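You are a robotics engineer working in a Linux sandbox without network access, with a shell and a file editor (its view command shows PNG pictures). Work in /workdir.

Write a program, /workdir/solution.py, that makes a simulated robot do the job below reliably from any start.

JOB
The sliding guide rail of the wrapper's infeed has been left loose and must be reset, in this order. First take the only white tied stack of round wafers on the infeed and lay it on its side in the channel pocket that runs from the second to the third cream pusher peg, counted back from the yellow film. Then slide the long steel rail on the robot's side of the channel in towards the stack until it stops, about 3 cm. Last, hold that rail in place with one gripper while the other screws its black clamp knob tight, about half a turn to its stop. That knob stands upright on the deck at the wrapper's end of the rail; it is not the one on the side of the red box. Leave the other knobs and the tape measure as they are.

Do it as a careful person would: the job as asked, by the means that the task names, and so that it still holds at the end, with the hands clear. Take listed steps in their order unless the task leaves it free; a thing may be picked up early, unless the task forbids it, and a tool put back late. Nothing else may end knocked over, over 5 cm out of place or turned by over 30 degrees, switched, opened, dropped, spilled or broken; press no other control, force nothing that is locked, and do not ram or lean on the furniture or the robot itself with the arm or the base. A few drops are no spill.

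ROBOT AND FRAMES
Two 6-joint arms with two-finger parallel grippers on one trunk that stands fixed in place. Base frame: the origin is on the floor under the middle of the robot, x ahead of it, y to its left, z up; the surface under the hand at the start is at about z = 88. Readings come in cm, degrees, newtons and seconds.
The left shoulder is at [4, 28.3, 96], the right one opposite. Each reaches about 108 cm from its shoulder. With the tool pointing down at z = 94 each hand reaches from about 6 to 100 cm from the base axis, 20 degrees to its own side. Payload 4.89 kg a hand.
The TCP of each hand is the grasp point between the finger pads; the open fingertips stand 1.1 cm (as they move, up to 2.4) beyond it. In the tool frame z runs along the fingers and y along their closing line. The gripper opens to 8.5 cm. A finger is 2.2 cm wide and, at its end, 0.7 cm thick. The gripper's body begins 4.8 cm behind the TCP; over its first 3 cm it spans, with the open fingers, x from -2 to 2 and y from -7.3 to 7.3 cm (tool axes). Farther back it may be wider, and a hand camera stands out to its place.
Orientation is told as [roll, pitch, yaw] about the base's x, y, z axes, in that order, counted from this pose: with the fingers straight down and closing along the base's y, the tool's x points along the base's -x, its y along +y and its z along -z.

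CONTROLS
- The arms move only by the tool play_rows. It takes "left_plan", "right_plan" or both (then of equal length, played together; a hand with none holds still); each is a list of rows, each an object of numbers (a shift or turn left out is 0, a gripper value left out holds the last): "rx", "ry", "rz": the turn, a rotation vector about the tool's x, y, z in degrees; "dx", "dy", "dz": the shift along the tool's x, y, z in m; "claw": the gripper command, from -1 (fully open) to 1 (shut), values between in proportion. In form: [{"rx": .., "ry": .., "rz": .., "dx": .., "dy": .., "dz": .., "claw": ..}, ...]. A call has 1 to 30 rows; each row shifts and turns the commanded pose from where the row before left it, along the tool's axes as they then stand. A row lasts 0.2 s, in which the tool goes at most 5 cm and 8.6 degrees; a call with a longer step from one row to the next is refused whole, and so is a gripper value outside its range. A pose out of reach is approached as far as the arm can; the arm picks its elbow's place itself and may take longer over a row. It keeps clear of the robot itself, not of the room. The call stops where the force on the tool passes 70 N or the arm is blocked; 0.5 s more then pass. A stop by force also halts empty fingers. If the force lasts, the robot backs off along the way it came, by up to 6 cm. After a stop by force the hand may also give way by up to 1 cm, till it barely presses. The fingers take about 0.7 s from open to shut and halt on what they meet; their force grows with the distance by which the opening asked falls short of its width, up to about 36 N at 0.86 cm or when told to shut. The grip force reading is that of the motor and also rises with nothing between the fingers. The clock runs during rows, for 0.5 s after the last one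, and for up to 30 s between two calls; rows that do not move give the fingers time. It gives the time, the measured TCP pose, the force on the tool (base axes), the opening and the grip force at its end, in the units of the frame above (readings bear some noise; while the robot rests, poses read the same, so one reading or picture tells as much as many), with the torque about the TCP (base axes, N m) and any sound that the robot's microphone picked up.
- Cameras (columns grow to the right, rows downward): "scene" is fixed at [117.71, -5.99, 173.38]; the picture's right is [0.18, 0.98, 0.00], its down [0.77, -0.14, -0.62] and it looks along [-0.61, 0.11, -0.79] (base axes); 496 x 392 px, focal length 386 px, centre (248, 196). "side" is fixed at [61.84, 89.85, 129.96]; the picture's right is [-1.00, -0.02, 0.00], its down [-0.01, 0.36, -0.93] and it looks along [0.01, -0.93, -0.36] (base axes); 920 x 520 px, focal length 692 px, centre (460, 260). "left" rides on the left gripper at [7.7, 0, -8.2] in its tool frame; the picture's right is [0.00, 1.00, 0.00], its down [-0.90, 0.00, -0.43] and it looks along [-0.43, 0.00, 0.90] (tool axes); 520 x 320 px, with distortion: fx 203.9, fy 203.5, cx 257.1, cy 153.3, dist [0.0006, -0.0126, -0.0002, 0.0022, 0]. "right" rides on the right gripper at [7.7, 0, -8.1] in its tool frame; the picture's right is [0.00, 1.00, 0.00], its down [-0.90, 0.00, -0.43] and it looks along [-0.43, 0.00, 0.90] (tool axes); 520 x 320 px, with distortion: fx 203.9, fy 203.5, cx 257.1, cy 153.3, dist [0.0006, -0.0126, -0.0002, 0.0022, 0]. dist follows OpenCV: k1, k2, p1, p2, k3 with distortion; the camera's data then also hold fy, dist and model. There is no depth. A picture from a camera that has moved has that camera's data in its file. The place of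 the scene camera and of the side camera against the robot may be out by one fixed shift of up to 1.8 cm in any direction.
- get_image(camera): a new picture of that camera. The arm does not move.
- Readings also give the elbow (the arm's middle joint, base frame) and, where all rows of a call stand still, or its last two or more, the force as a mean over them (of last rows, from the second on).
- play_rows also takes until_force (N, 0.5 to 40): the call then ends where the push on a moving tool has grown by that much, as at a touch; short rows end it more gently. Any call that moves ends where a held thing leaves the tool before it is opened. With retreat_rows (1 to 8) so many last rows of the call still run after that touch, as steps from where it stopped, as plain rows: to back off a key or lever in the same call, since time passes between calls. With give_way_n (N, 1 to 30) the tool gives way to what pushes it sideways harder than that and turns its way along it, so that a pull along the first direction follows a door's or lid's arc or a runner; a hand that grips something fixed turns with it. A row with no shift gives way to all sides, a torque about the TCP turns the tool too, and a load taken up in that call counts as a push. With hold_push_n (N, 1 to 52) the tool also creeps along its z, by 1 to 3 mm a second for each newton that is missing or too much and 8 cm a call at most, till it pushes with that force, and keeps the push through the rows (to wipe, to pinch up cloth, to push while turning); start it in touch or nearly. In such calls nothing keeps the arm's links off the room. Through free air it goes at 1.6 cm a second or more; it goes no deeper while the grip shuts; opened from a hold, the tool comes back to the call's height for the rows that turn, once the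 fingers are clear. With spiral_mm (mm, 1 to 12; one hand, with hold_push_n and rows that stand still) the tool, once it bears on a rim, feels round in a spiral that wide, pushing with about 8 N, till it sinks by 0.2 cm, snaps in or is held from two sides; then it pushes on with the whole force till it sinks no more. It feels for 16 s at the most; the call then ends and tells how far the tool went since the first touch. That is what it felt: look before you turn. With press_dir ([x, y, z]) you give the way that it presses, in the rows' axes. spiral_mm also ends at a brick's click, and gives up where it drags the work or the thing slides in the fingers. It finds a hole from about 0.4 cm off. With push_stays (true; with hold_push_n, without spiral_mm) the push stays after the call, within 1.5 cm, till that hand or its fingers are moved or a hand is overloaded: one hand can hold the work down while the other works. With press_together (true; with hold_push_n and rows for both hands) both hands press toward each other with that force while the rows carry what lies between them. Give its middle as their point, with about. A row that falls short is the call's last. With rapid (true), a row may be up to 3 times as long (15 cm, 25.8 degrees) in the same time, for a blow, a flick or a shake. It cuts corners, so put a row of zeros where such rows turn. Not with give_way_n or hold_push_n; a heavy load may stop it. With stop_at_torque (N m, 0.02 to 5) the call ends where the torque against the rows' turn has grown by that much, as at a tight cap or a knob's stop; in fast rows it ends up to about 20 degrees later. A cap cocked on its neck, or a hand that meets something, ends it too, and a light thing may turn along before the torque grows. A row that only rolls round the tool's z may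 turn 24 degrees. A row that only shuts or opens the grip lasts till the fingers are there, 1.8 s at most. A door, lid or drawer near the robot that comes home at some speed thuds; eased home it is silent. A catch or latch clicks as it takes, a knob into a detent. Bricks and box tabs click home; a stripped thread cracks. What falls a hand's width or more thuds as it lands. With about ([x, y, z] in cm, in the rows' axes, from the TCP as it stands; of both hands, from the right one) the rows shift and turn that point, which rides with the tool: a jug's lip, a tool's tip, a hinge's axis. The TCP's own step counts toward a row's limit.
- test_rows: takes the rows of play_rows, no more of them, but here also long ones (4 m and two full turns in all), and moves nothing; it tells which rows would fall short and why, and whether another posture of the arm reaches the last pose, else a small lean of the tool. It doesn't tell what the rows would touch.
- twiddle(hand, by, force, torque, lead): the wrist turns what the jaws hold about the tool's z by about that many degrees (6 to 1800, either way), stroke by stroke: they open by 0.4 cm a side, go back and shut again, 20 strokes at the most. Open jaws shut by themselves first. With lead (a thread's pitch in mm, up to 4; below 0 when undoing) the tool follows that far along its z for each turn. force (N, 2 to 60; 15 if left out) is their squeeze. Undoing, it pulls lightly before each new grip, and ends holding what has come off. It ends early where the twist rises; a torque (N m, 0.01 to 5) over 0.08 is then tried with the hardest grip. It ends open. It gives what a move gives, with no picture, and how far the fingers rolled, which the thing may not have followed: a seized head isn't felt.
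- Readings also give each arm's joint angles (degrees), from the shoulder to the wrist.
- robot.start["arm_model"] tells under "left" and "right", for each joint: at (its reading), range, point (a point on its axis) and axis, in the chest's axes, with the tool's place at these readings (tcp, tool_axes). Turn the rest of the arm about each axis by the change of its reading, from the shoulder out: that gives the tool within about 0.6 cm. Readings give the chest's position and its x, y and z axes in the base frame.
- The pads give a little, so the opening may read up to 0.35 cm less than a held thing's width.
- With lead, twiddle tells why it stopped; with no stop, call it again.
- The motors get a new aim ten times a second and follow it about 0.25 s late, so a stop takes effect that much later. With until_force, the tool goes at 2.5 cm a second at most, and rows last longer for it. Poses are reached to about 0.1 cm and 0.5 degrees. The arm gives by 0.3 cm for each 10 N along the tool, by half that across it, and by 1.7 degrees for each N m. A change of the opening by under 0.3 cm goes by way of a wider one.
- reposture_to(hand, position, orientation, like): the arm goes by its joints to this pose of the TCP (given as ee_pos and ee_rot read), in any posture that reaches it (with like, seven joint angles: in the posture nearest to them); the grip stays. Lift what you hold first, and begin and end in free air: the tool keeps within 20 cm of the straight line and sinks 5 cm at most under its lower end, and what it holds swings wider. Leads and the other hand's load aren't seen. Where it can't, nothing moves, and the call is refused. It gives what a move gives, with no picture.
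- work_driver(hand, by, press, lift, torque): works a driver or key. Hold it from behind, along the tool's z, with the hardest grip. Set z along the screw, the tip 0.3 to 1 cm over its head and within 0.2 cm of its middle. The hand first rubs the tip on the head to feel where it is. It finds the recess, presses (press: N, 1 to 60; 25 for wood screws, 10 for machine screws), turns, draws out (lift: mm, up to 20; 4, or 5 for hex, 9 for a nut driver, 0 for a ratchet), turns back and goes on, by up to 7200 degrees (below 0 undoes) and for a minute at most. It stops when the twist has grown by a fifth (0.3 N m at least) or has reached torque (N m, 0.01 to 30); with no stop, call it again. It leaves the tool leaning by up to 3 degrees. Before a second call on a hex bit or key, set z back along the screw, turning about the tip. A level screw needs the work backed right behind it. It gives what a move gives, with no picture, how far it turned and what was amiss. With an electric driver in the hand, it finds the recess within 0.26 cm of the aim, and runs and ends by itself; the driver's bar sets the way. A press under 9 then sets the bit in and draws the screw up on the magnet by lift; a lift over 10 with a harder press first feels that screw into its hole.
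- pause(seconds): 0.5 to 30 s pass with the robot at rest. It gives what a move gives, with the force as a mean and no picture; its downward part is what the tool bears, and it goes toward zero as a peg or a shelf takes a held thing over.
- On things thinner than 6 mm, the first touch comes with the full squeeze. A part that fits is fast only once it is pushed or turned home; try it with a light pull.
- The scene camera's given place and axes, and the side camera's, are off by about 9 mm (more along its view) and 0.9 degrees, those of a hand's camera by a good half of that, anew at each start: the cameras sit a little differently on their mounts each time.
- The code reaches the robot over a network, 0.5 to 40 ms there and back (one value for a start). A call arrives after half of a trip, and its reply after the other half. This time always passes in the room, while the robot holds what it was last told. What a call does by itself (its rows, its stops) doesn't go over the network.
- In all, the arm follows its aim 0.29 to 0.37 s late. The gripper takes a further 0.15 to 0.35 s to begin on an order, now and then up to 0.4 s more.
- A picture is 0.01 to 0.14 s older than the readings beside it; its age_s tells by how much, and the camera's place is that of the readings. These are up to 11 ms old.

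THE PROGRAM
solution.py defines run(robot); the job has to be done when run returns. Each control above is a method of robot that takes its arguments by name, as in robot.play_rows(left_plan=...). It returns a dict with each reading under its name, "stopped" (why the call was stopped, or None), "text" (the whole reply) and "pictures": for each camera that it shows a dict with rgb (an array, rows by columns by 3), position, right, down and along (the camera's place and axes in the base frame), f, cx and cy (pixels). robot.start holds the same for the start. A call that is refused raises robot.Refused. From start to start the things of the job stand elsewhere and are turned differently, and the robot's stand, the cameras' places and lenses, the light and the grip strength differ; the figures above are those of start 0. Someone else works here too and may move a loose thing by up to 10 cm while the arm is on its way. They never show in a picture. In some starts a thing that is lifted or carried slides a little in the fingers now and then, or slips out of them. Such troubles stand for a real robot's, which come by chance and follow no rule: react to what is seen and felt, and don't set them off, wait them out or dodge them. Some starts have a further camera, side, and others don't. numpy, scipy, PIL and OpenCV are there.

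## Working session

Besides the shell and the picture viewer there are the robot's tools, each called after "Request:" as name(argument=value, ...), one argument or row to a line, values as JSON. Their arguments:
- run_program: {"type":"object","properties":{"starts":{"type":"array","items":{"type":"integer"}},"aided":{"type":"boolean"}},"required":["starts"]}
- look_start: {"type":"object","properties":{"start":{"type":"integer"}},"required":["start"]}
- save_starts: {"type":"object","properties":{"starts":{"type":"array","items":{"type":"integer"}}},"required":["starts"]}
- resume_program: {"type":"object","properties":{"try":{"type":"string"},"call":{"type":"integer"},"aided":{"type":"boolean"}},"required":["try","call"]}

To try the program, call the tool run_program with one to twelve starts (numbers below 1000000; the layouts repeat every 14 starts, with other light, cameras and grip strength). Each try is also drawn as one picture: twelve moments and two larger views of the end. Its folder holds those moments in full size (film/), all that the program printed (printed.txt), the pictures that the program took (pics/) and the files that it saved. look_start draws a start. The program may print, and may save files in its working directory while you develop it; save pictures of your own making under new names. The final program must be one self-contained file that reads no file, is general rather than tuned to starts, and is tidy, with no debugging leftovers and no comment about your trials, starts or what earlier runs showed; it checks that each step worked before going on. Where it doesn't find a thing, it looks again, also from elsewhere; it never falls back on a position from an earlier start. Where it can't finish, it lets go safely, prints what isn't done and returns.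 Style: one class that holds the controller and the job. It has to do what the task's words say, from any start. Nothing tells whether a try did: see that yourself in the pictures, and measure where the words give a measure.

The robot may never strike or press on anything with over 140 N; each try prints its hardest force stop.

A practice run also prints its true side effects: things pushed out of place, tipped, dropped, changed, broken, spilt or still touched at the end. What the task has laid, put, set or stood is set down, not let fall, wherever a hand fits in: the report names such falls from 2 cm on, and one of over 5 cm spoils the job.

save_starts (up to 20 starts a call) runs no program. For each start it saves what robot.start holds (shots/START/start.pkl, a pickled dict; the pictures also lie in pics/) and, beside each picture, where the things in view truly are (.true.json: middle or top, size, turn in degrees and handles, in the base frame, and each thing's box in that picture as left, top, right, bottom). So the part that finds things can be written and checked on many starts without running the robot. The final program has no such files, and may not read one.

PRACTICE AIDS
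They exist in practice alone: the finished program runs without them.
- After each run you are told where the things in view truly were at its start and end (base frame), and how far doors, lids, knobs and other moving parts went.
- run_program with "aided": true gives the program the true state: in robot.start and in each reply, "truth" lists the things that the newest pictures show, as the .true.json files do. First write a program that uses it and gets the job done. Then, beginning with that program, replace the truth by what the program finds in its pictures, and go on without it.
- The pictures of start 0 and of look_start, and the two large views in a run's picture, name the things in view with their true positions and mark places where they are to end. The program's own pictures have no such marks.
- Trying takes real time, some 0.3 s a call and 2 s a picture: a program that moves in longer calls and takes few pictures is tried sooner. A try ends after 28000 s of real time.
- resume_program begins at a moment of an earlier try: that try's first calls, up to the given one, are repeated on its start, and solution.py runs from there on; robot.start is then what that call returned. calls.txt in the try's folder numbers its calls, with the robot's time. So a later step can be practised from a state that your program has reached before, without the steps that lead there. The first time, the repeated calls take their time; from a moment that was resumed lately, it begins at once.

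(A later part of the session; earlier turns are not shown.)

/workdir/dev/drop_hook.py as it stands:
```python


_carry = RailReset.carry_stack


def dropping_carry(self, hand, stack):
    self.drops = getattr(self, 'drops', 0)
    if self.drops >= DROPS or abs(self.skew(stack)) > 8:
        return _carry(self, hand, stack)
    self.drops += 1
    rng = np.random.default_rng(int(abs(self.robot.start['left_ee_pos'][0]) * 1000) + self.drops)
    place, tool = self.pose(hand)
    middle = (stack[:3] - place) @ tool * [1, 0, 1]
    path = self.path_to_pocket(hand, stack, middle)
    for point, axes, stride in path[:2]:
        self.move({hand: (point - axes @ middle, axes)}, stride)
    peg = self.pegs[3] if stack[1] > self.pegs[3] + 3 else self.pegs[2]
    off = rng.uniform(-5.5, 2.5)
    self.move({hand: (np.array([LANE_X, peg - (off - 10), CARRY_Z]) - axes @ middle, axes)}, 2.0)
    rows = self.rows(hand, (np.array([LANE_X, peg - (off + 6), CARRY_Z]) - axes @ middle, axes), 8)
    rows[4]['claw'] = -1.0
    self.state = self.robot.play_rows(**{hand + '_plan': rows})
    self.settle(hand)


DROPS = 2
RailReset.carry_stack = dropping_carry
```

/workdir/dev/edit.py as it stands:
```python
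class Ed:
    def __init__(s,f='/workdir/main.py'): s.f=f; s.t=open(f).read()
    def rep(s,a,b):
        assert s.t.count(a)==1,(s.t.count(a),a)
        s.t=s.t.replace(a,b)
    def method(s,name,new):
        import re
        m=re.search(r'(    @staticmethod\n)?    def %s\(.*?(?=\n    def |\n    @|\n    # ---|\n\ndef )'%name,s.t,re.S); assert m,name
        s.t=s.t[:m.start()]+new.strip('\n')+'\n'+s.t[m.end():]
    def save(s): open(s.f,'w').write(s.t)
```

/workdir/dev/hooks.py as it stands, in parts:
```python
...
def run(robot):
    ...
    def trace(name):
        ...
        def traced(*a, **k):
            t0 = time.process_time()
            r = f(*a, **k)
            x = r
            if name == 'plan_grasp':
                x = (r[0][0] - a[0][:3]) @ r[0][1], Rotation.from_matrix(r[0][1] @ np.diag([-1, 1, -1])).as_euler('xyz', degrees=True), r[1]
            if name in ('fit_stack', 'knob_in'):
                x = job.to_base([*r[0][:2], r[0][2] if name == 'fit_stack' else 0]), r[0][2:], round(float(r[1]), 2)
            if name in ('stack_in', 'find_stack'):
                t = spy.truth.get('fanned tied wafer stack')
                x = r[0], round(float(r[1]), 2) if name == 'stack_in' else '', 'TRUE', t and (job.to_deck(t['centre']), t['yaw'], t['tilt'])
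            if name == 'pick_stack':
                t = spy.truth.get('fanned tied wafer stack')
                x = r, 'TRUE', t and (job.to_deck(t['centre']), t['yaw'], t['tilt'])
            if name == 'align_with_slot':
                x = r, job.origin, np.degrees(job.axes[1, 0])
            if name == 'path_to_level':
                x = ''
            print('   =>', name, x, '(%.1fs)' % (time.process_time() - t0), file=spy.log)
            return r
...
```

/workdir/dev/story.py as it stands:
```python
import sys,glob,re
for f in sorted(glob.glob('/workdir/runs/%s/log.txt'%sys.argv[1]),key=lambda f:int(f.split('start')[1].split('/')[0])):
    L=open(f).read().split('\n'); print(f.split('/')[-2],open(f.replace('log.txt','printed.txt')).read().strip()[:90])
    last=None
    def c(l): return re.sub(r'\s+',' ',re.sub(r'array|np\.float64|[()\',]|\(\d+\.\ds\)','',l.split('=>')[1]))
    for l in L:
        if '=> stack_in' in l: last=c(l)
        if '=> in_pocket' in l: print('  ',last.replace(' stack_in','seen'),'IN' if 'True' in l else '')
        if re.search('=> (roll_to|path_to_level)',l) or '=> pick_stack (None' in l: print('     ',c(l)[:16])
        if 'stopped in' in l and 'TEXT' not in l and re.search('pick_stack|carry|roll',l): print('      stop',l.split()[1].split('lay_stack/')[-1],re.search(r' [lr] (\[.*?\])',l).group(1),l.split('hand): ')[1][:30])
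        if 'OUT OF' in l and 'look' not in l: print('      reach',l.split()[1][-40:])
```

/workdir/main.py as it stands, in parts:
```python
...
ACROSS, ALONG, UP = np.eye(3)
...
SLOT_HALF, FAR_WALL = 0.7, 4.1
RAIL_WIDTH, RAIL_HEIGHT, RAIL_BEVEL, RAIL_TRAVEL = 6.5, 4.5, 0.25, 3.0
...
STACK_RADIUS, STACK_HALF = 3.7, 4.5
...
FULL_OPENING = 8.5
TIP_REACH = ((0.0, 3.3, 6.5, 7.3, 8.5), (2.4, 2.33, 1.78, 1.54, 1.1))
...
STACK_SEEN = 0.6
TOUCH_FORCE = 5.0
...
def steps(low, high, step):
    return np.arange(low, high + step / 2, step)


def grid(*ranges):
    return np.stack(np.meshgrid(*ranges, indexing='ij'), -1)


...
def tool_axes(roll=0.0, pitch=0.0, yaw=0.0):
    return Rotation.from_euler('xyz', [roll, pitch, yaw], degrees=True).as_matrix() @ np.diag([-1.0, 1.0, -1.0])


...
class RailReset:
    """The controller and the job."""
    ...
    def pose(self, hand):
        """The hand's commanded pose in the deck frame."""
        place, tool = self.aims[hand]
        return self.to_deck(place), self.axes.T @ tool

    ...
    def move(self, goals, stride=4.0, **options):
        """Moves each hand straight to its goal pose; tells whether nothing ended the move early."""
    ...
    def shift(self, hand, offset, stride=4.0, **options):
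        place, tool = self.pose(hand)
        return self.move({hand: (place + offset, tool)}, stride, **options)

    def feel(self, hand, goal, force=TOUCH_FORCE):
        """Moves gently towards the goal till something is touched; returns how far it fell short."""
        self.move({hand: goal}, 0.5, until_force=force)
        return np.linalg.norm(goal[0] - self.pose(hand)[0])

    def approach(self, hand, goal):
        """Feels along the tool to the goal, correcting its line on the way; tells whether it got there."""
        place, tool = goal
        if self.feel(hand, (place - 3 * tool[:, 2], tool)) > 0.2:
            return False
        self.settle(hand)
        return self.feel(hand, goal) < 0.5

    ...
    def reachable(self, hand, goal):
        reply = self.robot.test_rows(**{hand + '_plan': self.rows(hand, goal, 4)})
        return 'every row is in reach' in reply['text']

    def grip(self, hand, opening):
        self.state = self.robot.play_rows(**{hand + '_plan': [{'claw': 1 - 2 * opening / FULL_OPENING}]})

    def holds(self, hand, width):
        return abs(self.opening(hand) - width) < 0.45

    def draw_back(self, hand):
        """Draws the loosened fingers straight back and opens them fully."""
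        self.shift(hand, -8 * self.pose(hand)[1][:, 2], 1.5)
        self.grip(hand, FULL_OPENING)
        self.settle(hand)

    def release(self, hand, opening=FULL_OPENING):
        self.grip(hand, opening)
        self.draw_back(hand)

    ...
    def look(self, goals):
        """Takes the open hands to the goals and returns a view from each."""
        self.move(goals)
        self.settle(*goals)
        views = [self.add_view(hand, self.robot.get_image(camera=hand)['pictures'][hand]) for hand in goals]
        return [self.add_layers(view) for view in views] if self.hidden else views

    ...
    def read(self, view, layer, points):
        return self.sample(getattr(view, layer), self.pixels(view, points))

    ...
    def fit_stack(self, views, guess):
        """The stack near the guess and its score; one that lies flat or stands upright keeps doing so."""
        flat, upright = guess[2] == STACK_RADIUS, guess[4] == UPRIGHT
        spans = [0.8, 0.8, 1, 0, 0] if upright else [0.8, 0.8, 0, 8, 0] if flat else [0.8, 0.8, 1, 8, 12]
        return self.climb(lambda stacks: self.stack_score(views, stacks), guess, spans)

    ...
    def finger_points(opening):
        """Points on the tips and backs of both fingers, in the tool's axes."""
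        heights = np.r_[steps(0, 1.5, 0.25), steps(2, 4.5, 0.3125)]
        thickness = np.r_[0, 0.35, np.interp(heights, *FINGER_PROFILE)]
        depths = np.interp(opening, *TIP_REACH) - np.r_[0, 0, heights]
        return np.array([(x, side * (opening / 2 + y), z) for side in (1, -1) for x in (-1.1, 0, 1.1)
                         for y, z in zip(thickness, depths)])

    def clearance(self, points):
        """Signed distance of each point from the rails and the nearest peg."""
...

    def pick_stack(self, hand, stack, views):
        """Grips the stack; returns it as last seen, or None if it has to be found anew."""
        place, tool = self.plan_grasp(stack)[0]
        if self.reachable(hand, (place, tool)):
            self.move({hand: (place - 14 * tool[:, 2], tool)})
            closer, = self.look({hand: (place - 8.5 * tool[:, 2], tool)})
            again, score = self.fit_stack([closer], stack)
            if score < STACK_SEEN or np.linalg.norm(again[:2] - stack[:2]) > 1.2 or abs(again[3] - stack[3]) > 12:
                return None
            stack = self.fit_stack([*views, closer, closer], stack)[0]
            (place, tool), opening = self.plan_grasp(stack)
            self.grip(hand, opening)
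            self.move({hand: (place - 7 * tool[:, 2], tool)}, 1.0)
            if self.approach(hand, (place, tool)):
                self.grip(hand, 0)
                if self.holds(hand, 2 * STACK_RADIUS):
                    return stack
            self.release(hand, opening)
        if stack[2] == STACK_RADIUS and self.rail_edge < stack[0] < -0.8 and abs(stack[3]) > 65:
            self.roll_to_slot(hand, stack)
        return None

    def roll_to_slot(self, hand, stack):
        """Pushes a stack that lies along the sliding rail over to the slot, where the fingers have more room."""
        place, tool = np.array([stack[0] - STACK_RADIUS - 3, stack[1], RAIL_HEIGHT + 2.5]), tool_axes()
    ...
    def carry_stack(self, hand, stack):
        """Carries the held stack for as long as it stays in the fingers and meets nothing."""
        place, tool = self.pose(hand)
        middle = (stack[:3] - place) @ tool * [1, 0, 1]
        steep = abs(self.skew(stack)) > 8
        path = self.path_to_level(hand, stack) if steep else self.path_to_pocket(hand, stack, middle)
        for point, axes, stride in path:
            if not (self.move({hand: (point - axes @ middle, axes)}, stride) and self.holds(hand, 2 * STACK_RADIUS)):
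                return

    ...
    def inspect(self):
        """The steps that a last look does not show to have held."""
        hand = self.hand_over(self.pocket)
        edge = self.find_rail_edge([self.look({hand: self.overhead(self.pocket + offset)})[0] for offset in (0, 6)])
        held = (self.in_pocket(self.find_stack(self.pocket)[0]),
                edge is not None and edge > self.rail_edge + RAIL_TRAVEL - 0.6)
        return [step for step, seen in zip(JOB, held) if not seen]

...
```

Request:
run_program(
  starts=[30,15,16],
  aided=true,
)

```text
start 30: the program ran to its end; ended at 416 s after 294 calls; force stops 0; side effects: none; picture: runs/012_start30/film.png
truly, at the start (base frame, cm): fanned tied wafer stack middle [84.6, 35.9, 91.7], turned -4.0 degrees; head feed pocket top [85.0, -13.7, 88.0], turned -90.0 degrees; sliding guide rail middle [74.7, 36.2, 90.3], slid to 3.0 (shut 0.0, open 3.0); head clamp knob middle [67.8, -40.0, 90.6], turned to 170.0 degrees (shut 0.0, open 180.0); tape measure middle [52.0, 26.5, 91.3], turned -90.0 degrees; chain pusher middle [85.0, -24.5, 88.2], slid to -0.0 (shut -10.4, open 0.4)
truly, at the end (base frame, cm): fanned tied wafer stack middle [85.1, -14.4, 91.7], turned 85.0 degrees; head feed pocket top [85.0, -13.7, 88.0], turned -90.0 degrees; sliding guide rail middle [77.7, 36.2, 90.3], slid to 0.0 (shut 0.0, open 3.0); head clamp knob middle [67.8, -40.0, 90.6], turned to 0.0 degrees (shut 0.0, open 180.0); tape measure middle [52.0, 26.5, 91.3], turned -90.0 degrees; chain pusher middle [85.0, 40.0, 88.2], slid to -0.0 (shut -10.4, open 0.4); chain pusher middle [85.0, -24.5, 88.2], slid to -0.0 (shut -10.4, open 0.4); chain pusher middle [85.0, -46.0, 88.2], slid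 to -0.0 (shut -10.4, open 0.4); chain pusher middle [85.0, 18.5, 88.2], slid to -0.0 (shut -10.4, open 0.4); heater switch middle [50.0, -66.0, 94.1], turned to 60.0 degrees (shut 0.0, open 60.0); start button middle [41.0, -65.0, 93.7], slid to -0.0 (shut 0.0, open 0.5); former width knob middle [73.6, -65.0, 94.0], turned to 0.0 degrees (shut 0.0, open 270.0); chain carrier middle [85.4, -36.4, 79.4], slid to 0.0 (shut -165.3, open 46.0); chain carrier middle [85.5, 28.1, 79.4], slid to 0.0 (shut -100.8, open 110.4); chain carrier middle [85.5, 40.0, 79.4], slid to 0.0 (shut -89.0, open 122.3); chain carrier middle [85.4, -24.5, 79.4], slid to 0.0 (shut -153.4, open 57.8)
truly, parts that move: sliding guide rail slides from 0 (shut) to 30 (open) mm: 30 at the start, -0 to 30 on the way, 0 at the end; head clamp knob turns from 0 (shut) to 180 (open) degrees: 170 at the start, -0 to 170 on the way, 0 at the end; chain pusher slides from -104 (shut) to 4 (open) mm: -0 at the start, -0 to -0 on the way, -0 at the end; chain carrier slides from -1008 (shut) to 1104 (open) mm: 0 at the start, 0 to 0 on the way, 0 at the end; chain carrier slides from -1320 (shut) to 793 (open) mm: 0 at the start, 0 to 0 on the way, -0 at the end; chain carrier slides from -1438 (shut) to 675 (open) mm: 0 at the start, 0 to 0 on the way, 0 at the end; chain carrier slides from -890 (shut) to 1223 (open) mm: 0 at the start, 0 to 0 on the way, 0 at the end; chain carrier slides from -1104 (shut) to 1008 (open) mm: 0 at the start, 0 to 0 on the way, 0 at the end
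Done.

start 15: the program ran to its end; ended at 545 s after 343 calls; force stops 0; side effects: stack tipped; picture: runs/012_start15/film.png
truly, at the start (base frame, cm): fanned tied wafer stack middle [83.4, 36.8, 91.8], turned -134.0 degrees; head feed pocket top [85.0, -8.7, 88.0], turned -90.0 degrees; sliding guide rail middle [74.7, 41.2, 90.3], slid to 3.0 (shut 0.0, open 3.0); head clamp knob middle [67.8, -35.0, 90.6], turned to 170.0 degrees (shut 0.0, open 180.0); tape measure middle [69.6, 35.0, 91.4], turned -90.0 degrees
truly, at the end (base frame, cm): fanned tied wafer stack middle [81.7, -2.0, 92.8], turned -88.0 degrees; head feed pocket top [85.0, -8.7, 88.0], turned -90.0 degrees; sliding guide rail middle [74.7, 41.2, 90.3], slid to 3.0 (shut 0.0, open 3.0); head clamp knob middle [67.8, -35.0, 90.6], turned to 170.0 degrees (shut 0.0, open 180.0); tape measure middle [69.6, 35.0, 91.4], turned -90.0 degrees; chain pusher middle [85.0, -19.5, 88.2], slid to -0.0 (shut -10.4, open 0.4); chain pusher middle [85.0, 45.0, 88.2], slid to -0.0 (shut -10.4, open 0.4); chain pusher middle [85.0, -41.0, 88.2], slid to -0.0 (shut -10.4, open 0.4); chain pusher middle [85.0, 23.5, 88.2], slid to -0.0 (shut -10.4, open 0.4); heater switch middle [50.0, -61.0, 94.1], turned to 60.0 degrees (shut 0.0, open 60.0); start button middle [41.0, -60.0, 93.7], slid to -0.0 (shut 0.0, open 0.5); former width knob middle [73.6, -60.0, 94.0], turned to 0.0 degrees (shut 0.0, open 270.0); wafer crumb middle [87.1, 55.0, 88.1], turned -65.0 degrees; former cheek middle [80.4, -59.3, 92.4], slid to 0.0 (shut 0.0, open 1.2); chain pusher middle [85.0, 2.0, 88.2], slid to -0.0 (shut -10.4, open 0.4)
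truly, parts that move: sliding guide rail slides from 0 (shut) to 30 (open) mm: 30 at the start, 30 to 30 on the way, 30 at the end; head clamp knob turns from 0 (shut) to 180 (open) degrees: 170 at the start, 170 to 170 on the way, 170 at the end; chain pusher slides from -104 (shut) to 4 (open) mm: -0 at the start, -0 to -0 on the way, -0 at the end; former cheek slides from 0 (shut) to 12 (open) mm: 0 at the start, 0 to 0 on the way, 0 at the end; former width knob turns from 0 (shut) to 270 (open) degrees: 0 at the start, 0 to 0 on the way, 0 at the end; unwind roller turns from 0 (shut) to 360 (open) degrees: -0.1 at the start, -0.1 to -0.1 on the way, -0.1 at the end; heater switch turns from 0 (shut) to 60 (open) degrees: 60 at the start, 60 to 60 on the way, 60 at the end; start button slides from 0 (shut) to 5 (open) mm: -0 at the start, -0 to -0 on the way, -0 at the end
Stopped: the stack could not be laid in the pocket.
Not done: laying the stack in its pocket, sliding the rail in, tightening the knob, the last check.

start 16: the program ran to its end; ended at 314 s after 217 calls; force stops 0; side effects: none; picture: runs/012_start16/film.png
truly, at the start (base frame, cm): fanned tied wafer stack middle [84.6, 35.9, 91.7], turned -4.0 degrees; head feed pocket top [85.0, -13.7, 88.0], turned -90.0 degrees; sliding guide rail middle [74.7, 36.2, 90.3], slid to 3.0 (shut 0.0, open 3.0); head clamp knob middle [67.8, -40.0, 90.6], turned to 170.0 degrees (shut 0.0, open 180.0); tape measure middle [52.0, 26.5, 91.3], turned -90.0 degrees
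truly, at the end (base frame, cm): fanned tied wafer stack middle [85.0, -12.1, 91.6], turned -90.0 degrees; head feed pocket top [85.0, -13.7, 88.0], turned -90.0 degrees; sliding guide rail middle [77.7, 36.2, 90.3], slid to 0.0 (shut 0.0, open 3.0); head clamp knob middle [67.8, -40.0, 90.6], turned to -0.0 degrees (shut 0.0, open 180.0); tape measure middle [52.0, 26.5, 91.3], turned -90.0 degrees; chain pusher middle [85.0, 40.0, 88.2], slid to -0.0 (shut -10.4, open 0.4); chain pusher middle [85.0, -24.5, 88.2], slid to -0.0 (shut -10.4, open 0.4); chain pusher middle [85.0, -46.0, 88.2], slid to -0.0 (shut -10.4, open 0.4); heater switch middle [50.0, -66.0, 94.1], turned to 60.0 degrees (shut 0.0, open 60.0); chain pusher middle [85.0, 18.5, 88.2], slid to -0.0 (shut -10.4, open 0.4); start button middle [41.0, -65.0, 93.7], slid to -0.0 (shut 0.0, open 0.5); former width knob middle [73.6, -65.0, 94.0], turned to 0.0 degrees (shut 0.0, open 270.0); chain carrier middle [85.5, 28.1, 79.4], slid to 0.0 (shut -100.8, open 110.4); chain pusher middle [85.0, 28.1, 78.2], slid to -0.0 (shut -0.4, open 10.4); chain carrier middle [85.5, 40.0, 79.4], slid to -0.0 (shut -89.0, open 122.3); chain carrier middle [85.4, -24.5, 79.4], slid to 0.0 (shut -153.4, open 57.8)
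truly, parts that move: sliding guide rail slides from 0 (shut) to 30 (open) mm: 30 at the start, -0 to 30 on the way, 0 at the end; head clamp knob turns from 0 (shut) to 180 (open) degrees: 170 at the start, -0 to 170 on the way, -0 at the end; chain pusher slides from -104 (shut) to 4 (open) mm: -0 at the start, -0 to -0 on the way, -0 at the end; chain carrier slides from -1104 (shut) to 1008 (open) mm: 0 at the start, 0 to 0 on the way, 0 at the end; chain carrier slides from -1223 (shut) to 890 (open) mm: 0 at the start, 0 to 0 on the way, 0 at the end; former cheek slides from 0 (shut) to 12 (open) mm: 0 at the start, 0 to 0 on the way, 0 at the end; former width knob turns from 0 (shut) to 270 (open) degrees: 0 at the start, 0 to 0 on the way, 0 at the end; unwind roller turns from 0 (shut) to 360 (open) degrees: -0.1 at the start, -0.1 to -0.1 on the way, -0.1 at the end
Done.
```

```bash
cd /workdir && python dev/story.py '012*'
```

```text
012_start15 Stopped: the stack could not be laid in the pocket.
Not done: laying the stack in its pock
   seen [-1.5 36.77 3.7 45.5 0. ] 0.77 TRUE [-1.53 36.8 3.8 ] -134.0 0 3.0s 
   seen [ -2.28 16.26 3.08 0. -90. ] 1.09 TRUE [-2.97 15.81 3.9 ] -113.0 81 3.1s 
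       path_to_level 0
   seen [ -1.12 14.12 3.7 -82.25 0. ] 0.98 TRUE [-1.17 13.8 3.7 ] -82.0 75 3.0s 
   seen [ -3.55 -1.4 5.39 -85. 20.5 ] 0.98 TRUE [-3.3 -1.49 4.8 ] -84.0 66 3.3s 
       pick_stack None
      reach lay_stack/shift/move
   seen [ -3.4 -1.6 4.83 -85. 22. ] 0.98 TRUE [-3.3 -1.49 4.8 ] -84.0 66 3.3s 
       pick_stack None
      reach lay_stack/shift/move
   seen [ -3.15 -1.5 4.83 -85.5 19. ] 0.95 TRUE [-3.3 -1.49 4.8 ] -84.0 66 3.4s 
       pick_stack None
      reach lay_stack/shift/move
   seen [ -3.55 -1.55 5.2 -85. 22. ] 0.97 TRUE [-3.3 -1.49 4.8 ] -84.0 66 3.1s 
       pick_stack None
      reach lay_stack/shift/move
   seen [ -3.55 -1.45 5.14 -87. 19. ] 0.97 TRUE [-3.3 -1.49 4.8 ] -84.0 66 3.1s 
       pick_stack None
      reach lay_stack/shift/move
   seen [ -3.3 -1.75 4.64 -88. 16.75] 1.01 TRUE [-3.3 -1.49 4.8 ] -84.0 66 3.0s 
       pick_stack None
      reach lay_stack/shift/move
   seen [ -3.35 -1.75 4.76 -85.5 22.75] 0.98 TRUE [-3.3 -1.49 4.8 ] -84.0 66 2.3s 
       pick_stack None
      reach lay_stack/shift/move
   seen [ -2.87 -2.1 3.7 -92.5 0. ] 0.88 TRUE [-3.3 -1.49 4.8 ] -84.0 66 3.2s 
      stop pick_stack/roll_to_slot/feel/move [76.75, -2.0, 95.12] the force on the tool changed 
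       roll_to_slot No
       pick_stack None
   seen [ -3.32 -2.12 4.58 -85.5 22.75] 1.0 TRUE [-3.3 -1.99 4.8 ] -88.0 59 2.8s 
       pick_stack None
      reach lay_stack/shift/move
   seen [ -3.3 -1.98 4.64 -88.5 19. ] 1.03 TRUE [-3.3 -1.99 4.8 ] -88.0 59 3.1s 
       pick_stack None
      reach lay_stack/shift/move
   seen [ -3.3 -2.15 4.45 -87. 21.25] 0.99 TRUE [-3.3 -1.99 4.8 ] -88.0 59 3.0s 
       pick_stack None
      reach lay_stack/shift/move
   seen [ -3.15 -2.25 4.51 -86.5 21.25] 1.01 TRUE [-3.3 -1.99 4.8 ] -88.0 59 3.2s 
       pick_stack None
      reach lay_stack/shift/move
   seen [ -3.3 -2.1 4.58 -86. 23.5 ] 1.06 TRUE [-3.3 -1.99 4.8 ] -88.0 59 3.3s 
       pick_stack None
      reach lay_stack/shift/move
012_start16 Done.
   seen [-0.45 35.85 3.7 -4.75 0. ] 1.09 TRUE [-0.32 35.9 3.7 ] -4.0 0 2.8s 
   seen [-3.4 21.55 5.01 89.5 12.25] 0.95 TRUE [-3.25 21.41 5.1 ] -96.0 26 2.9s 
      reach lay_stack/pick_stack/move
      reach lay_stack/pick_stack/move
   seen [ -3.2 21.3 4.89 -92.5 -18.25] 0.96 TRUE [-3.35 21.11 5.2 ] -94.0 55 2.9s 
      reach lay_stack/pick_stack/move
   seen [ 0. -12.1 3.7 -89.75 0. ] 1.19 TRUE [ -0.01 -12.1 3.6 ] -90.0 75 2.5s IN
   seen [ 0.03 -12.05 3.7 -90. 0. ] 1.19 TRUE [ -0.01 -12.1 3.6 ] -90.0 75 2.8s IN
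012_start30 Done.
   seen [-0.32 35.8 3.7 -5.75 0. ] 0.91 TRUE [-0.16 35.9 3.7 ] -4.0 0 3.3s 
   seen [ -3.3 20.65 5.39 -96.5 -25.75] 0.83 TRUE [-3.18 20.91 5.3 ] -95.0 26 3.1s 
   seen [ -1.25 -9.79 2.86 0. -90. ] 0.86 TRUE [ -1.64 -10.2 3.9 ] -101.0 81 3.1s 
       pick_stack None
   seen [ -1.28 -9.71 2.99 0. -90. ] 0.93 TRUE [ -1.64 -10.2 3.9 ] -101.0 81 3.3s 
       pick_stack None
   seen [ -1.25 -9.56 2.96 0. -90. ] 0.91 TRUE [ -1.54 -10.1 3.9 ] -101.0 81 2.1s 
       pick_stack None
   seen [ -1.28 -9.54 3.52 0. -90. ] 0.84 TRUE [ -1.64 -10.1 3.9 ] -101.0 81 3.1s 
       path_to_level 0
   seen [ -0.95 -14.23 3.7 84.75 0. ] 1.07 TRUE [ -0.94 -14.3 3.7 ] 84.0 75 3.0s IN
   seen [ 0.18 -14.28 3.7 -92.5 0. ] 1.01 TRUE [ 0.25 -14.4 3.7 ] 85.0 57 2.7s IN
```

View /workdir/runs/012_start15/film.png

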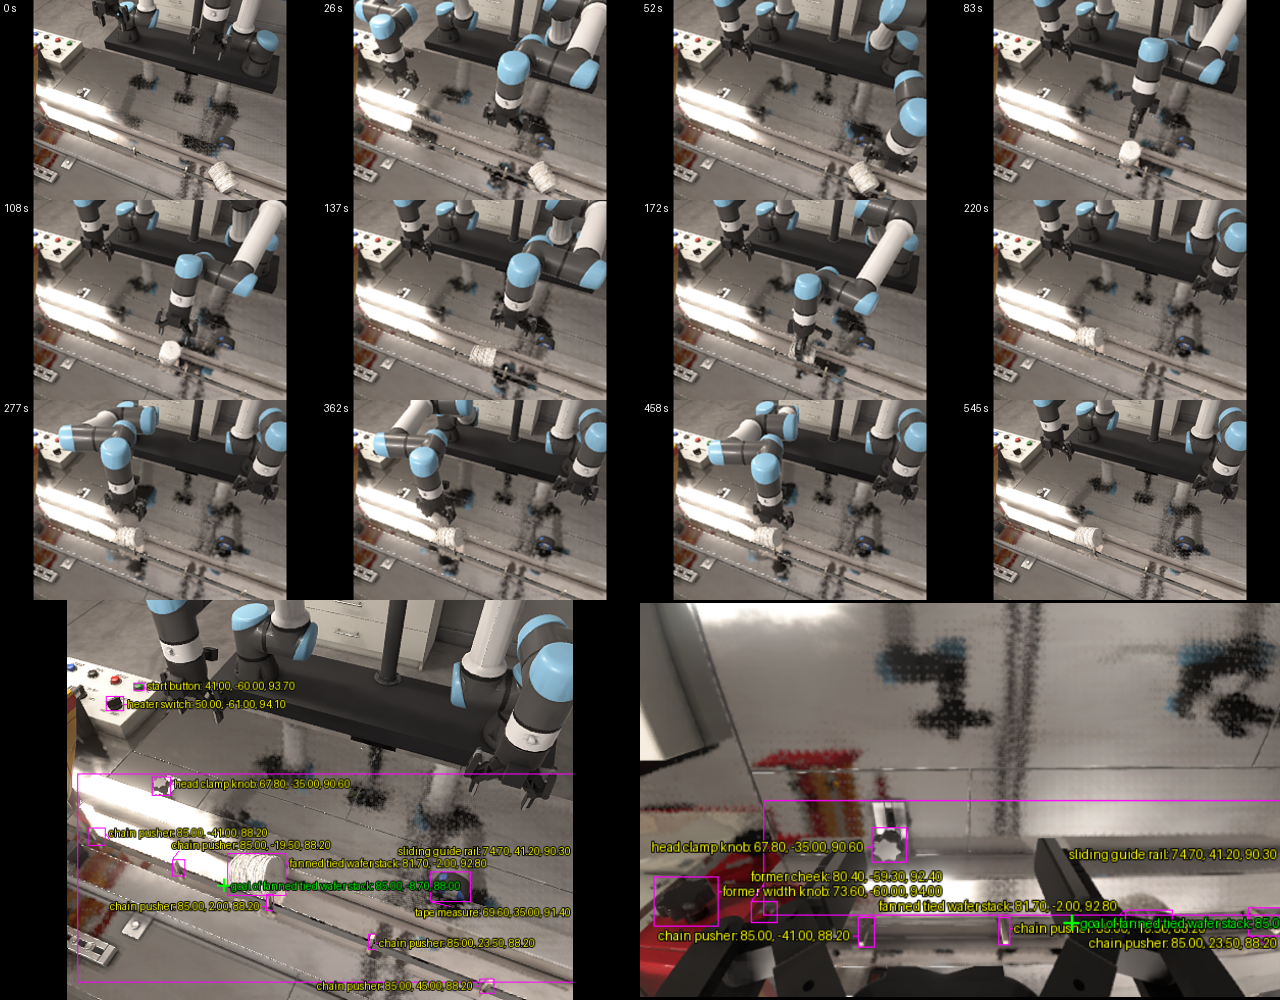

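```bash
cd /workdir && grep -n -E "plan_grasp|reachable" runs/012_start15/log.txt | cut -c1-260 | tail -12; echo; awk '/in_pocket False/{k++} k>=3{print} /pick_stack \(None/{if(k==3)exit}' runs/012_start30/log.txt | grep -v -E "TEXT|settle" | cut -c1-220; echo; grep -B3 -A1 "OUT OF" runs/012_start16/log.txt | grep -v -E "TEXT|settle" | cut -c1-220
```

```text
274:   => plan_grasp (array([ 2., -0., -1.]), array([-21. ,   0. , -92.5]), 8.5) (2.0s)
275:lay_stack/pick_stack/reachable right hand would fall short: row 1, 2, 3, 4 (row 1: joint 3 at its end (1 is at the shoulder); short by 2.6 cm and 24.0 degrees; no clear posture reaches the last pose from here; it does with the tool
302:   => plan_grasp (array([ 1.11, -0.  , -0.36]), array([-23.56,  20.23, -84.31]), 8.5) (2.0s)
303:lay_stack/pick_stack/reachable right hand would fall short: row 1, 2, 3, 4 (row 1: joint 3 at its end (1 is at the shoulder); short by 2.0 cm and 18.0 degrees; no clear posture reaches the last pose from here; it does with the tool
319:   => plan_grasp (array([ 1. , -0. , -0.4]), array([-21. ,  19. , -88.5]), 8.5) (2.4s)
320:lay_stack/pick_stack/reachable right hand would fall short: row 1, 2, 3, 4 (row 1: joint 3 at its end (1 is at the shoulder); short by 2.5 cm and 22.0 degrees; no clear posture reaches the last pose from here; it does with the tool
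336:   => plan_grasp (array([ 1.05, -0.  , -0.53]), array([-23.81,  20.11, -86.46]), 8.5) (2.0s)
337:lay_stack/pick_stack/reachable right hand would fall short: row 1, 2, 3, 4 (row 1: joint 3 at its end (1 is at the shoulder); short by 2.5 cm and 21.0 degrees; no clear posture reaches the last pose from here; it does with the tool
353:   => plan_grasp (array([ 1.05,  0.  , -0.43]), array([-23.81,  20.11, -85.96]), 8.5) (2.1s)
354:lay_stack/pick_stack/reachable right hand would fall short: row 1, 2, 3, 4 (row 1: joint 3 at its end (1 is at the shoulder); short by 2.5 cm and 21.0 degrees; no clear posture reaches the last pose from here; it does with the tool
371:   => plan_grasp (array([ 1.14,  0.  , -0.37]), array([-23.43,  20.3 , -84.48]), 8.5) (1.8s)
372:lay_stack/pick_stack/reachable right hand would fall short: row 1, 2, 3, 4 (row 1: joint 3 at its end (1 is at the shoulder); short by 2.0 cm and 18.0 degrees; no clear posture reaches the last pose from here; it does with the tool

   => in_pocket False (0.0s)
   => plan_grasp (array([-0.74,  0.  , -2.33]), array([  0., -20.,   0.]), 8.5) (2.0s)
lay_stack/pick_stack/reachable every row is in reach
 155.4 lay_stack/pick_stack/move {} r [78.72, -9.72, 106.39] [0.1, -20.1, 0.3] F[-0.1, 0.1, -0.2] T[0.0, 0.02, 0.03] w8.53 g0.1  
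 156.5 lay_stack/pick_stack/look/move {} r [80.59, -9.71, 101.27] [0.1, -20.0, 0.3] F[0.4, -0.2, 0.4] T[0.02, 0.0, 0.03] w8.53 g0.1  
   => plan_grasp (array([-0.74,  0.  , -2.33]), array([  0., -20.,   0.]), 8.5) (2.0s)
 161.2 lay_stack/pick_stack/grip {} r [80.59, -9.71, 101.27] [0.1, -20.1, 0.3] F[0.1, 0.1, -1.1] T[-0.01, 0.01, 0.0] w8.53 g0.0  
 162.0 lay_stack/pick_stack/move {} r [80.88, -9.82, 100.49] [0.1, -20.1, 0.3] F[-0.4, -0.6, -0.2] T[-0.01, -0.01, -0.01] w8.53 g0.0  
 164.3 lay_stack/pick_stack/approach/feel/move {'until_force': 5.0} r [82.33, -9.79, 96.7] [0.1, -20.1, 0.3] F[-0.2, -0.2, 0.0] T[0.01, 0.01, 0.01] w8.53 g0.1  
 167.2 lay_stack/pick_stack/approach/feel/move {'until_force': 5.0} r [83.34, -9.81, 93.94] [0.1, -20.1, -0.2] F[-0.1, 0.9, 0.1] T[-0.04, 0.0, -0.02] w8.53 g0.1  
 169.1 lay_stack/pick_stack/grip {} r [83.39, -9.83, 94.09] [-0.4, -19.8, -0.1] F[-0.8, -0.6, 3.4] T[-0.24, 0.02, -0.05] w7.88 g36.8  
 170.3 lay_stack/pick_stack/release/grip {} r [83.37, -9.83, 93.87] [0.1, -20.0, -0.3] F[-0.3, -0.2, 0.2] T[0.02, 0.03, -0.02] w8.52 g0.1  
 172.2 pick_stack/release/draw_back/shift/move {} r [80.64, -9.85, 101.4] [0.1, -20.0, -0.3] F[-0.3, -0.2, -0.2] T[0.0, -0.01, -0.03] w8.52 g0.0  
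 173.1 lay_stack/pick_stack/release/draw_back/grip {} r [80.64, -9.84, 101.4] [0.1, -20.0, -0.3] F[-0.3, -0.3, 0.8] T[-0.01, 0.04, -0.02] w8.52 g0.0  
   => pick_stack (None, 'TRUE', (array([ -1.64, -10.2 ,   3.9 ]), -101.0, 81)) (4.8s)

   => in_pocket False (0.0s)
   => plan_grasp (array([-0. ,  0. , -0.3]), array([21.  , 12.25, 89.5 ]), 8.5) (1.9s)
lay_stack/pick_stack/reachable every row is in reach
  96.9 lay_stack/pick_stack/move {} l [83.67, 24.42, 104.4] [8.2, 10.6, 45.0] F[-0.3, -0.3, 0.7] T[0.01, 0.0, -0.01] w8.51 g0.1  OUT OF REACH
  98.8 lay_stack/pick_stack/look/move {} l [83.61, 24.38, 104.09] [8.9, 10.8, 48.8] F[0.7, 0.3, 0.3] T[0.02, 0.02, 0.0] w8.51 g0.0  OUT OF REACH
   => plan_grasp (array([-0. ,  0. , -0.3]), array([21., 13., 86.]), 8.5) (2.1s)
 105.1 lay_stack/pick_stack/grip {} l [83.6, 24.37, 104.1] [8.9, 10.8, 48.8] F[-0.8, -0.2, 0.1] T[0.01, -0.01, 0.0] w8.51 g0.0  
 106.0 lay_stack/pick_stack/move {} l [83.48, 24.31, 103.55] [9.9, 11.5, 52.6] F[-0.6, -0.6, -0.6] T[-0.01, 0.01, -0.01] w8.51 g0.1  OUT OF REACH
--
   => in_pocket False (0.0s)
   => plan_grasp (array([ 0. , -0. , -0.4]), array([-24.  , -18.25, -92.5 ]), 8.5) (1.8s)
lay_stack/pick_stack/reachable every row is in reach
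 152.3 lay_stack/pick_stack/move {} l [85.35, 25.27, 104.35] [-19.0, -7.9, -60.9] F[0.1, -0.2, 0.0] T[0.02, -0.05, 0.02] w8.51 g0.1  OUT OF REACH
 154.2 lay_stack/pick_stack/look/move {} l [85.13, 25.09, 103.94] [-19.6, -8.9, -63.8] F[0.6, 0.1, -0.6] T[0.01, -0.03, 0.0] w8.51 g0.0  OUT OF REACH
```

```bash
cd /workdir && python - <<'E'
import sys; sys.path.insert(0,'dev')
from edit import Ed
e=Ed()
e.method('plan_grasp','''    def grasps(self, stack):
        """Places, tool axes and openings that get round the stack clear of the rails and pegs, the best first.

        The fingers close across the stack's axis; a steep stack is taken askew, near its upper end.
        """
        lying = Rotation.from_euler('yz', stack[[4, 3]], degrees=True).as_matrix()
        skew = self.skew(stack)
        trials = grid(steps(-2, 2, 1.0), steps(-0.3, 0.3, 0.1), steps(0.4, 1.2, 0.1)).reshape(-1, 3)
        along, aside, depth = trials.T
        on_axis = stack[:3] + np.outer(along - 2.3 * np.sin(np.radians(skew)), lying[:, 0])
        offsets = trials * [0, 1, 1] - np.interp(2 * STACK_RADIUS, *TIP_REACH) * UP
        found = []
        for lean in steps(-27, 27, 3):
            tool = lying @ Rotation.from_euler('x', lean, degrees=True).as_matrix() @ tool_axes(pitch=-skew)
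            places, best = on_axis + offsets @ tool.T, (-np.inf,)
            for opening in (FULL_OPENING, 8.2, 7.9):
                fingers = np.vstack([self.finger_points(opening), self.finger_points(2 * STACK_RADIUS)])
                room = self.clearance(places[:, None] + fingers @ tool.T).min(axis=1)
                slack = opening / 2 - STACK_RADIUS - abs(aside)
                merit = (4 * np.minimum(room, 0.22) + 1.5 * np.minimum(room, 0.35) + 0.3 * np.minimum(room, 0.8)
                         + 2 * np.minimum(slack, 0.2) + slack + 1.5 * np.minimum(depth, 0.7) + 0.5 * depth
                         - 0.04 * abs(along) - 0.002 * abs(lean) + 0.4 * min(tool[0, 2], 0.2))
                index = merit.argmax()
                if merit[index] > best[0]:
                    best = merit[index], room[index], (places[index], tool, opening)
            found.append(best)
        return [grasp for _, room, grasp in sorted(found, key=lambda best: -best[0]) if room > 0]

    def plan_grasp(self, hand, stack):
        """The best grasp that the hand can come straight in to, or None."""
        for place, tool, opening in self.grasps(stack):
            if all(self.reachable(hand, (place - back * tool[:, 2], tool)) for back in (8.5, 0)):
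                return place, tool, opening
        return None
''')
e.method('pick_stack','''    def pick_stack(self, hand, stack, views):
        """Grips the stack; returns it as last seen, or None if it has to be found anew."""
        grasp = self.plan_grasp(hand, stack)
        if grasp:
            place, tool, _ = grasp
            closer, = self.look({hand: (place - 8.5 * tool[:, 2], tool)})
            again, score = self.fit_stack([closer], stack)
            if score < STACK_SEEN or np.linalg.norm(again[:2] - stack[:2]) > 1.2 or abs(again[3] - stack[3]) > 12:
                return None
            stack = self.fit_stack([*views, closer, closer], stack)[0]
            grasp = self.plan_grasp(hand, stack)
        if grasp:
            place, tool, opening = grasp
            self.grip(hand, opening)
            self.move({hand: (place - 7 * tool[:, 2], tool)}, 1.0)
            if self.approach(hand, (place, tool)):
                self.grip(hand, 0)
                if self.holds_stack(hand):
                    return stack
            self.release(hand, opening)
        if self.rail_edge < stack[0] < FAR_WALL:
            self.nudge(hand, stack)
        return None
''')
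e.method('roll_to_slot','''    def nudge(self, hand, stack):
        """Pushes the stack to where the fingers have more room: away from a peg, or from the rail to the slot."""
        off_peg = stack[1] - self.pegs[abs(self.pegs - stack[1]).argmin()]
        if abs(off_peg) < STACK_HALF + 0.7:
            way, behind, distance = np.copysign(ALONG, off_peg), STACK_HALF + 3.3, STACK_HALF + 2.5 - abs(off_peg)
        elif stack[0] < -0.8 and abs(stack[3]) > 65:
            way, behind, distance = ACROSS, STACK_RADIUS + 1.1, -stack[0]
        else:
            return
        touch, tool = np.r_[stack[:2], RAIL_HEIGHT + 2.7] - behind * way, tool_axes(pitch=-15 * abs(way[1]))
        self.move({hand: (touch - 2.5 * way - 8 * tool[:, 2], tool)})
        self.grip(hand, STACK_HALF)
        if self.feel(hand, (touch - 2.5 * way, tool)) < 0.5:
            self.feel(hand, (touch + distance * way, tool), 2 * TOUCH_FORCE)
            self.shift(hand, -way)
        self.draw_back(hand)
''')
e.rep('''    def draw_back(self, hand):''','''    def holds_stack(self, hand):
        """The wafers are fanned, so a grip askew is wider than they are."""
        return -0.45 < self.opening(hand) - 2 * STACK_RADIUS < 0.8

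    def draw_back(self, hand):''')
e.rep('''stride) and self.holds(hand, 2 * STACK_RADIUS)):''','''stride) and self.holds_stack(hand)):''')
e.rep('''        if self.holds(hand, 2 * STACK_RADIUS):
            place, tool = self.pose(hand)
            self.feel(hand, (place * [1, 1, 0] + 3 * UP, tool))
            self.release(hand, 8.15)''','''        if self.holds_stack(hand):
            place, tool = self.pose(hand)
            self.feel(hand, (place * [1, 1, 0] + 3 * UP, tool))
            self.release(hand, min(self.opening(hand) + 0.75, FULL_OPENING))''')
e.save()
E
cat > dev/evgrasp.py <<'E'
import sys; sys.path.insert(0,'/workdir')
import numpy as np, main as M
from scipy.spatial.transform import Rotation
np.set_printoptions(precision=2,suppress=True,linewidth=200)
j=M.RailReset.__new__(M.RailReset); j.rail_edge=-7.0
def show(name,st,pegs):
    j.pegs=np.array(pegs,float); G=j.grasps(np.array(st,float)); out=[]
    for p,t,o in G:
        f=np.vstack([j.finger_points(o),j.finger_points(7.4)]); room=j.clearance((p+f@t.T)[None]).min()
        out.append('%+d:%.2f/%.1f/%.1f'%(round(np.degrees(np.arcsin(t[0,2]))),room,((p-np.array(st[:3]))@t)[2]+1.5,o))
    print(name,st,len(G),' '.join(out[:9]))
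P=np.array([-6,15.5,37,58.5,80,101.5])
for l,(Yk,x,y,yaw) in {0:(-35,0,39.6,90),1:(-35,-1.55,36.8,46),2:(-40,-0.3,35.9,-4),3:(-35,-1.3,37.8,-87),4:(-40,-1.9,24,9),5:(-45,-0.5,19.4,0),8:(-35,-0.9,33.6,-71),9:(-40,-1.3,24.4,5),10:(-40,-1.5,12,57),11:(-40,-1.5,33.7,81),12:(-45,-1.8,19.4,-81)}.items():
    show(l,[x,y,3.7,yaw,0],P+Yk)
for x in (0.3,-2.1,-2.6,-3.3): show('flat',[x,-10,3.7,90,0],P-35)
for z in (4.5,4.8,5.3): show('prop',[-3.3,-1.5,z,-85,20],P-35)
show('wedge',[-3.7,2,6.1,-88,0],P-35)
show('upr',[-2.3,6.5,3.0,0,-90],P-35); show('upr',[-0.3,6.2,3.0,0,-90],P-35)
E
python dev/evgrasp.py
```

```text
0 [0, 39.6, 3.7, 90, 0] 3 +21:0.23/0.5/8.5 +24:0.22/0.4/8.5 +18:0.14/0.4/8.5
1 [-1.55, 36.8, 3.7, 46, 0] 19 +0:0.69/1.2/8.5 +2:0.66/1.2/8.5 +4:0.61/1.2/8.5 +6:0.55/1.2/8.5 -2:0.70/1.2/8.5 +11:0.60/1.2/8.5 +9:0.48/1.2/8.5 -4:0.71/1.2/8.5 -6:0.74/1.2/8.5
2 [-0.3, 35.9, 3.7, -4, 0] 19 +2:0.51/1.2/8.5 +2:0.53/1.2/8.5 +0:0.39/1.2/8.5 +0:0.40/1.2/8.5 +0:0.39/1.2/8.5 +0:0.40/1.2/8.5 +1:0.40/1.2/8.5 +0:0.40/1.2/8.5 +1:0.40/1.2/8.5
3 [-1.3, 37.8, 3.7, -87, 0] 15 +12:0.24/1.0/7.9 +9:0.23/0.8/8.2 +0:0.20/1.2/7.9 +3:0.20/1.2/7.9 +6:0.19/1.2/7.9 +15:0.23/1.0/7.9 -3:0.21/1.2/7.9 -6:0.20/1.2/7.9 +18:0.21/1.1/7.9
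4 [-1.9, 24, 3.7, 9, 0] 19 +3:0.83/1.2/8.5 +3:0.96/1.2/8.5 +4:1.09/1.2/8.5 +4:1.27/1.2/8.5 +2:0.61/1.2/8.5 +0:1.17/1.2/8.5 +0:1.17/1.2/8.5 +1:1.16/1.2/8.5 +1:1.14/1.2/8.5
5 [-0.5, 19.4, 3.7, 0, 0] 19 +0:0.93/1.2/8.5 +0:1.12/1.2/8.5 +0:1.24/1.2/8.5 +0:0.74/1.2/8.5 +0:1.40/1.2/8.5 +0:0.90/1.2/8.5 +0:0.61/1.2/8.5 +0:0.59/1.2/8.5 +0:0.91/1.2/8.5
8 [-0.9, 33.6, 3.7, -71, 0] 16 +17:0.22/0.8/8.5 +14:0.24/0.7/8.5 +20:0.23/0.7/8.2 +9:0.27/0.7/7.9 +11:0.24/0.7/7.9 +0:0.22/1.2/7.9 +6:0.17/0.7/8.5 -9:0.22/0.8/8.2 -3:0.19/1.2/7.9
9 [-1.3, 24.4, 3.7, 5, 0] 19 +1:0.84/1.2/8.5 +2:1.01/1.2/8.5 +2:1.21/1.2/8.5 +2:1.32/1.2/8.5 +2:1.48/1.2/8.5 +1:0.72/1.2/8.5 +1:0.70/1.2/8.5 +0:1.21/1.2/8.5 +0:1.22/1.2/8.5
10 [-1.5, 12, 3.7, 57, 0] 17 +15:0.33/1.1/8.5 +13:0.35/1.2/8.5 +10:0.36/1.1/8.5 +0:0.37/1.2/8.2 -3:0.37/1.2/8.2 +3:0.33/1.2/8.2 -5:0.38/1.2/8.2 +5:0.36/1.2/8.2 +8:0.29/0.9/8.5
11 [-1.5, 33.7, 3.7, 81, 0] 15 +9:0.25/0.7/7.9 +12:0.20/1.0/7.9 -12:0.29/0.7/7.9 -9:0.23/0.7/7.9 -15:0.27/1.0/7.9 +6:0.21/0.6/8.2 +0:0.18/1.2/7.9 -3:0.14/1.2/7.9 +15:0.18/1.1/7.9
12 [-1.8, 19.4, 3.7, -81, 0] 15 -12:0.25/0.8/7.9 -15:0.23/1.0/7.9 -18:0.27/0.7/8.2 -9:0.22/0.7/7.9 +0:0.16/1.2/7.9 -3:0.15/1.2/7.9 -21:0.24/0.7/8.2 -6:0.12/0.7/8.5 +3:0.11/1.2/7.9
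flat [0.3, -10, 3.7, 90, 0] 3 +21:0.25/0.4/8.5 +24:0.22/0.4/8.5 +18:0.07/0.4/8.5
flat [-2.1, -10, 3.7, 90, 0] 8 -18:0.35/0.7/8.2 -15:0.22/0.7/8.5 -12:0.32/0.7/8.2 -21:0.33/0.7/8.2 -6:0.20/0.7/8.5 -9:0.17/0.8/8.5 -3:0.22/0.4/8.5 -24:0.17/0.5/8.2
flat [-2.6, -10, 3.7, 90, 0] 6 -18:0.28/0.7/8.5 -21:0.23/0.7/8.5 -15:0.21/0.6/8.5 -24:0.22/0.4/8.5 -12:0.17/0.4/8.5 -6:0.04/0.4/7.9
flat [-3.3, -10, 3.7, 90, 0] 3 -21:0.23/0.4/8.5 -24:0.22/0.4/8.5 -18:0.06/0.4/8.5
prop [-3.3, -1.5, 4.5, -85, 20] 9 -23:0.28/0.7/8.5 -26:0.29/0.7/8.5 -14:0.26/0.7/8.5 -17:0.23/0.7/8.5 -11:0.29/0.6/8.5 -20:0.22/0.7/8.5 -8:0.30/0.4/8.5 -29:0.14/0.7/8.5 -5:0.11/0.4/8.5
prop [-3.3, -1.5, 4.8, -85, 20] 11 -23:0.38/0.9/8.5 -14:0.37/0.9/8.5 -26:0.42/0.9/8.5 -11:0.41/0.8/8.5 -20:0.38/0.7/8.5 -8:0.32/0.7/8.5 -17:0.36/0.7/8.5 -29:0.25/0.7/8.5 -5:0.23/0.6/8.5
prop [-3.3, -1.5, 5.3, -85, 20] 13 -11:0.54/1.2/8.5 -23:0.62/1.2/8.5 -26:0.66/1.2/8.5 -8:0.35/1.2/8.5 -20:0.43/1.2/8.5 -14:0.40/1.1/8.5 -5:0.35/1.0/8.5 -17:0.42/1.0/8.5 -29:0.37/1.1/8.5
wedge [-3.7, 2, 6.1, -88, 0] 15 -3:0.60/1.2/8.5 -6:0.65/1.2/8.5 +0:0.40/1.2/8.5 -9:0.86/1.2/8.5 -12:0.77/1.2/8.5 +3:0.37/1.0/8.5 -15:0.73/1.2/8.5 -18:0.71/1.2/8.5 -21:0.72/1.2/8.5
upr [-2.3, 6.5, 3.0, 0, -90] 19 +20:0.84/-0.8/8.5 +20:1.00/-0.8/8.5 +20:1.18/-0.8/8.5 +20:1.34/-0.8/8.5 +20:0.71/-0.8/8.5 +19:1.51/-0.8/8.5 +19:1.70/-0.8/8.5 +19:1.75/-0.8/8.5 +20:1.61/-1.8/8.5
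upr [-0.3, 6.2, 3.0, 0, -90] 19 +20:0.96/-1.8/8.5 +20:1.07/-1.8/8.5 +20:0.88/-1.8/8.5 +20:1.20/-1.8/8.5 +20:0.86/-1.8/8.5 +20:1.23/-1.8/8.5 +20:0.86/-1.8/8.5 +20:1.26/-1.8/8.5 +20:0.86/-1.8/8.5
```

```bash
cd /workdir && sed -i 's/key=lambda best: -best\[0\]) if room > 0\]/key=lambda best: -best[0]) if room > -0.1]/' main.py && python - <<'E'
t=open('/workdir/dev/hooks.py').read()
t=t.replace("""            if name == 'plan_grasp':
                x = (r[0][0] - a[0][:3]) @ r[0][1], Rotation.from_matrix(r[0][1] @ np.diag([-1, 1, -1])).as_euler('xyz', degrees=True), r[1]
            if name in ('fit_stack', 'knob_in'):""","""            if name == 'plan_grasp' and r:
                x = (r[0] - a[1][:3]) @ r[1], Rotation.from_matrix(r[1] @ np.diag([-1, 1, -1])).as_euler('xyz', degrees=True), r[2]
            if name == 'fit_stack':
                if inspect.stack(0)[1].function == 'pick_stack' and len(a[0]) == 1:
                    print('   => closer', r[0] - a[1], round(float(r[1]), 2), file=spy.log)
                return r
            if name in ('knob_in',):""")
t=t.replace("'roll_to_slot'","'nudge', 'fit_stack'")
open('/workdir/dev/hooks.py','w').write(t)
t=open('/workdir/dev/story.py').read()
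t=t.replace("'=> (roll_to|path_to_level)'","'=> (nudge|path_to_level)'").replace("pick_stack|carry|roll","pick_stack|carry|nudge")
t=t.replace("        if 'OUT OF'","        if '=> closer' in l or '=> plan_grasp' in l and len(sys.argv)>2: print('     ',c(l))\n        if 'blocked' in l and 'TEXT' not in l: print('   !!! BLOCKED',l[:90])\n        if 'OUT OF'")
open('/workdir/dev/story.py','w').write(t)
E
cat >> dev/evgrasp.py <<'E'
for x in (0.5,0.7,0.9,-3.6,-3.9): show('flat',[x,-10,3.7,90,0],P-35)
E
python dev/evgrasp.py | tail -5; cat main.py dev/hooks.py dev/drop_hook.py > solution.py; python -c "import solution"
```

```text
flat [0.5, -10, 3.7, 90, 0] 3 +24:0.22/0.4/8.5 +21:0.22/0.4/8.5 +18:0.04/0.4/8.5
flat [0.7, -10, 3.7, 90, 0] 4 +24:0.21/0.6/8.5 +21:0.22/0.4/8.5 +18:0.06/0.4/8.5 +27:0.04/1.1/7.9
flat [0.9, -10, 3.7, 90, 0] 4 +24:0.22/0.6/8.5 +21:0.22/0.4/8.5 +27:0.17/0.9/7.9 +18:0.06/0.4/8.5
flat [-3.6, -10, 3.7, 90, 0] 4 -24:0.21/0.6/8.5 -21:0.22/0.4/8.5 -18:0.06/0.4/8.5 -27:0.04/1.1/7.9
flat [-3.9, -10, 3.7, 90, 0] 4 -24:0.22/0.6/8.5 -21:0.22/0.4/8.5 -27:0.17/0.9/7.9 -18:0.06/0.4/8.5
```

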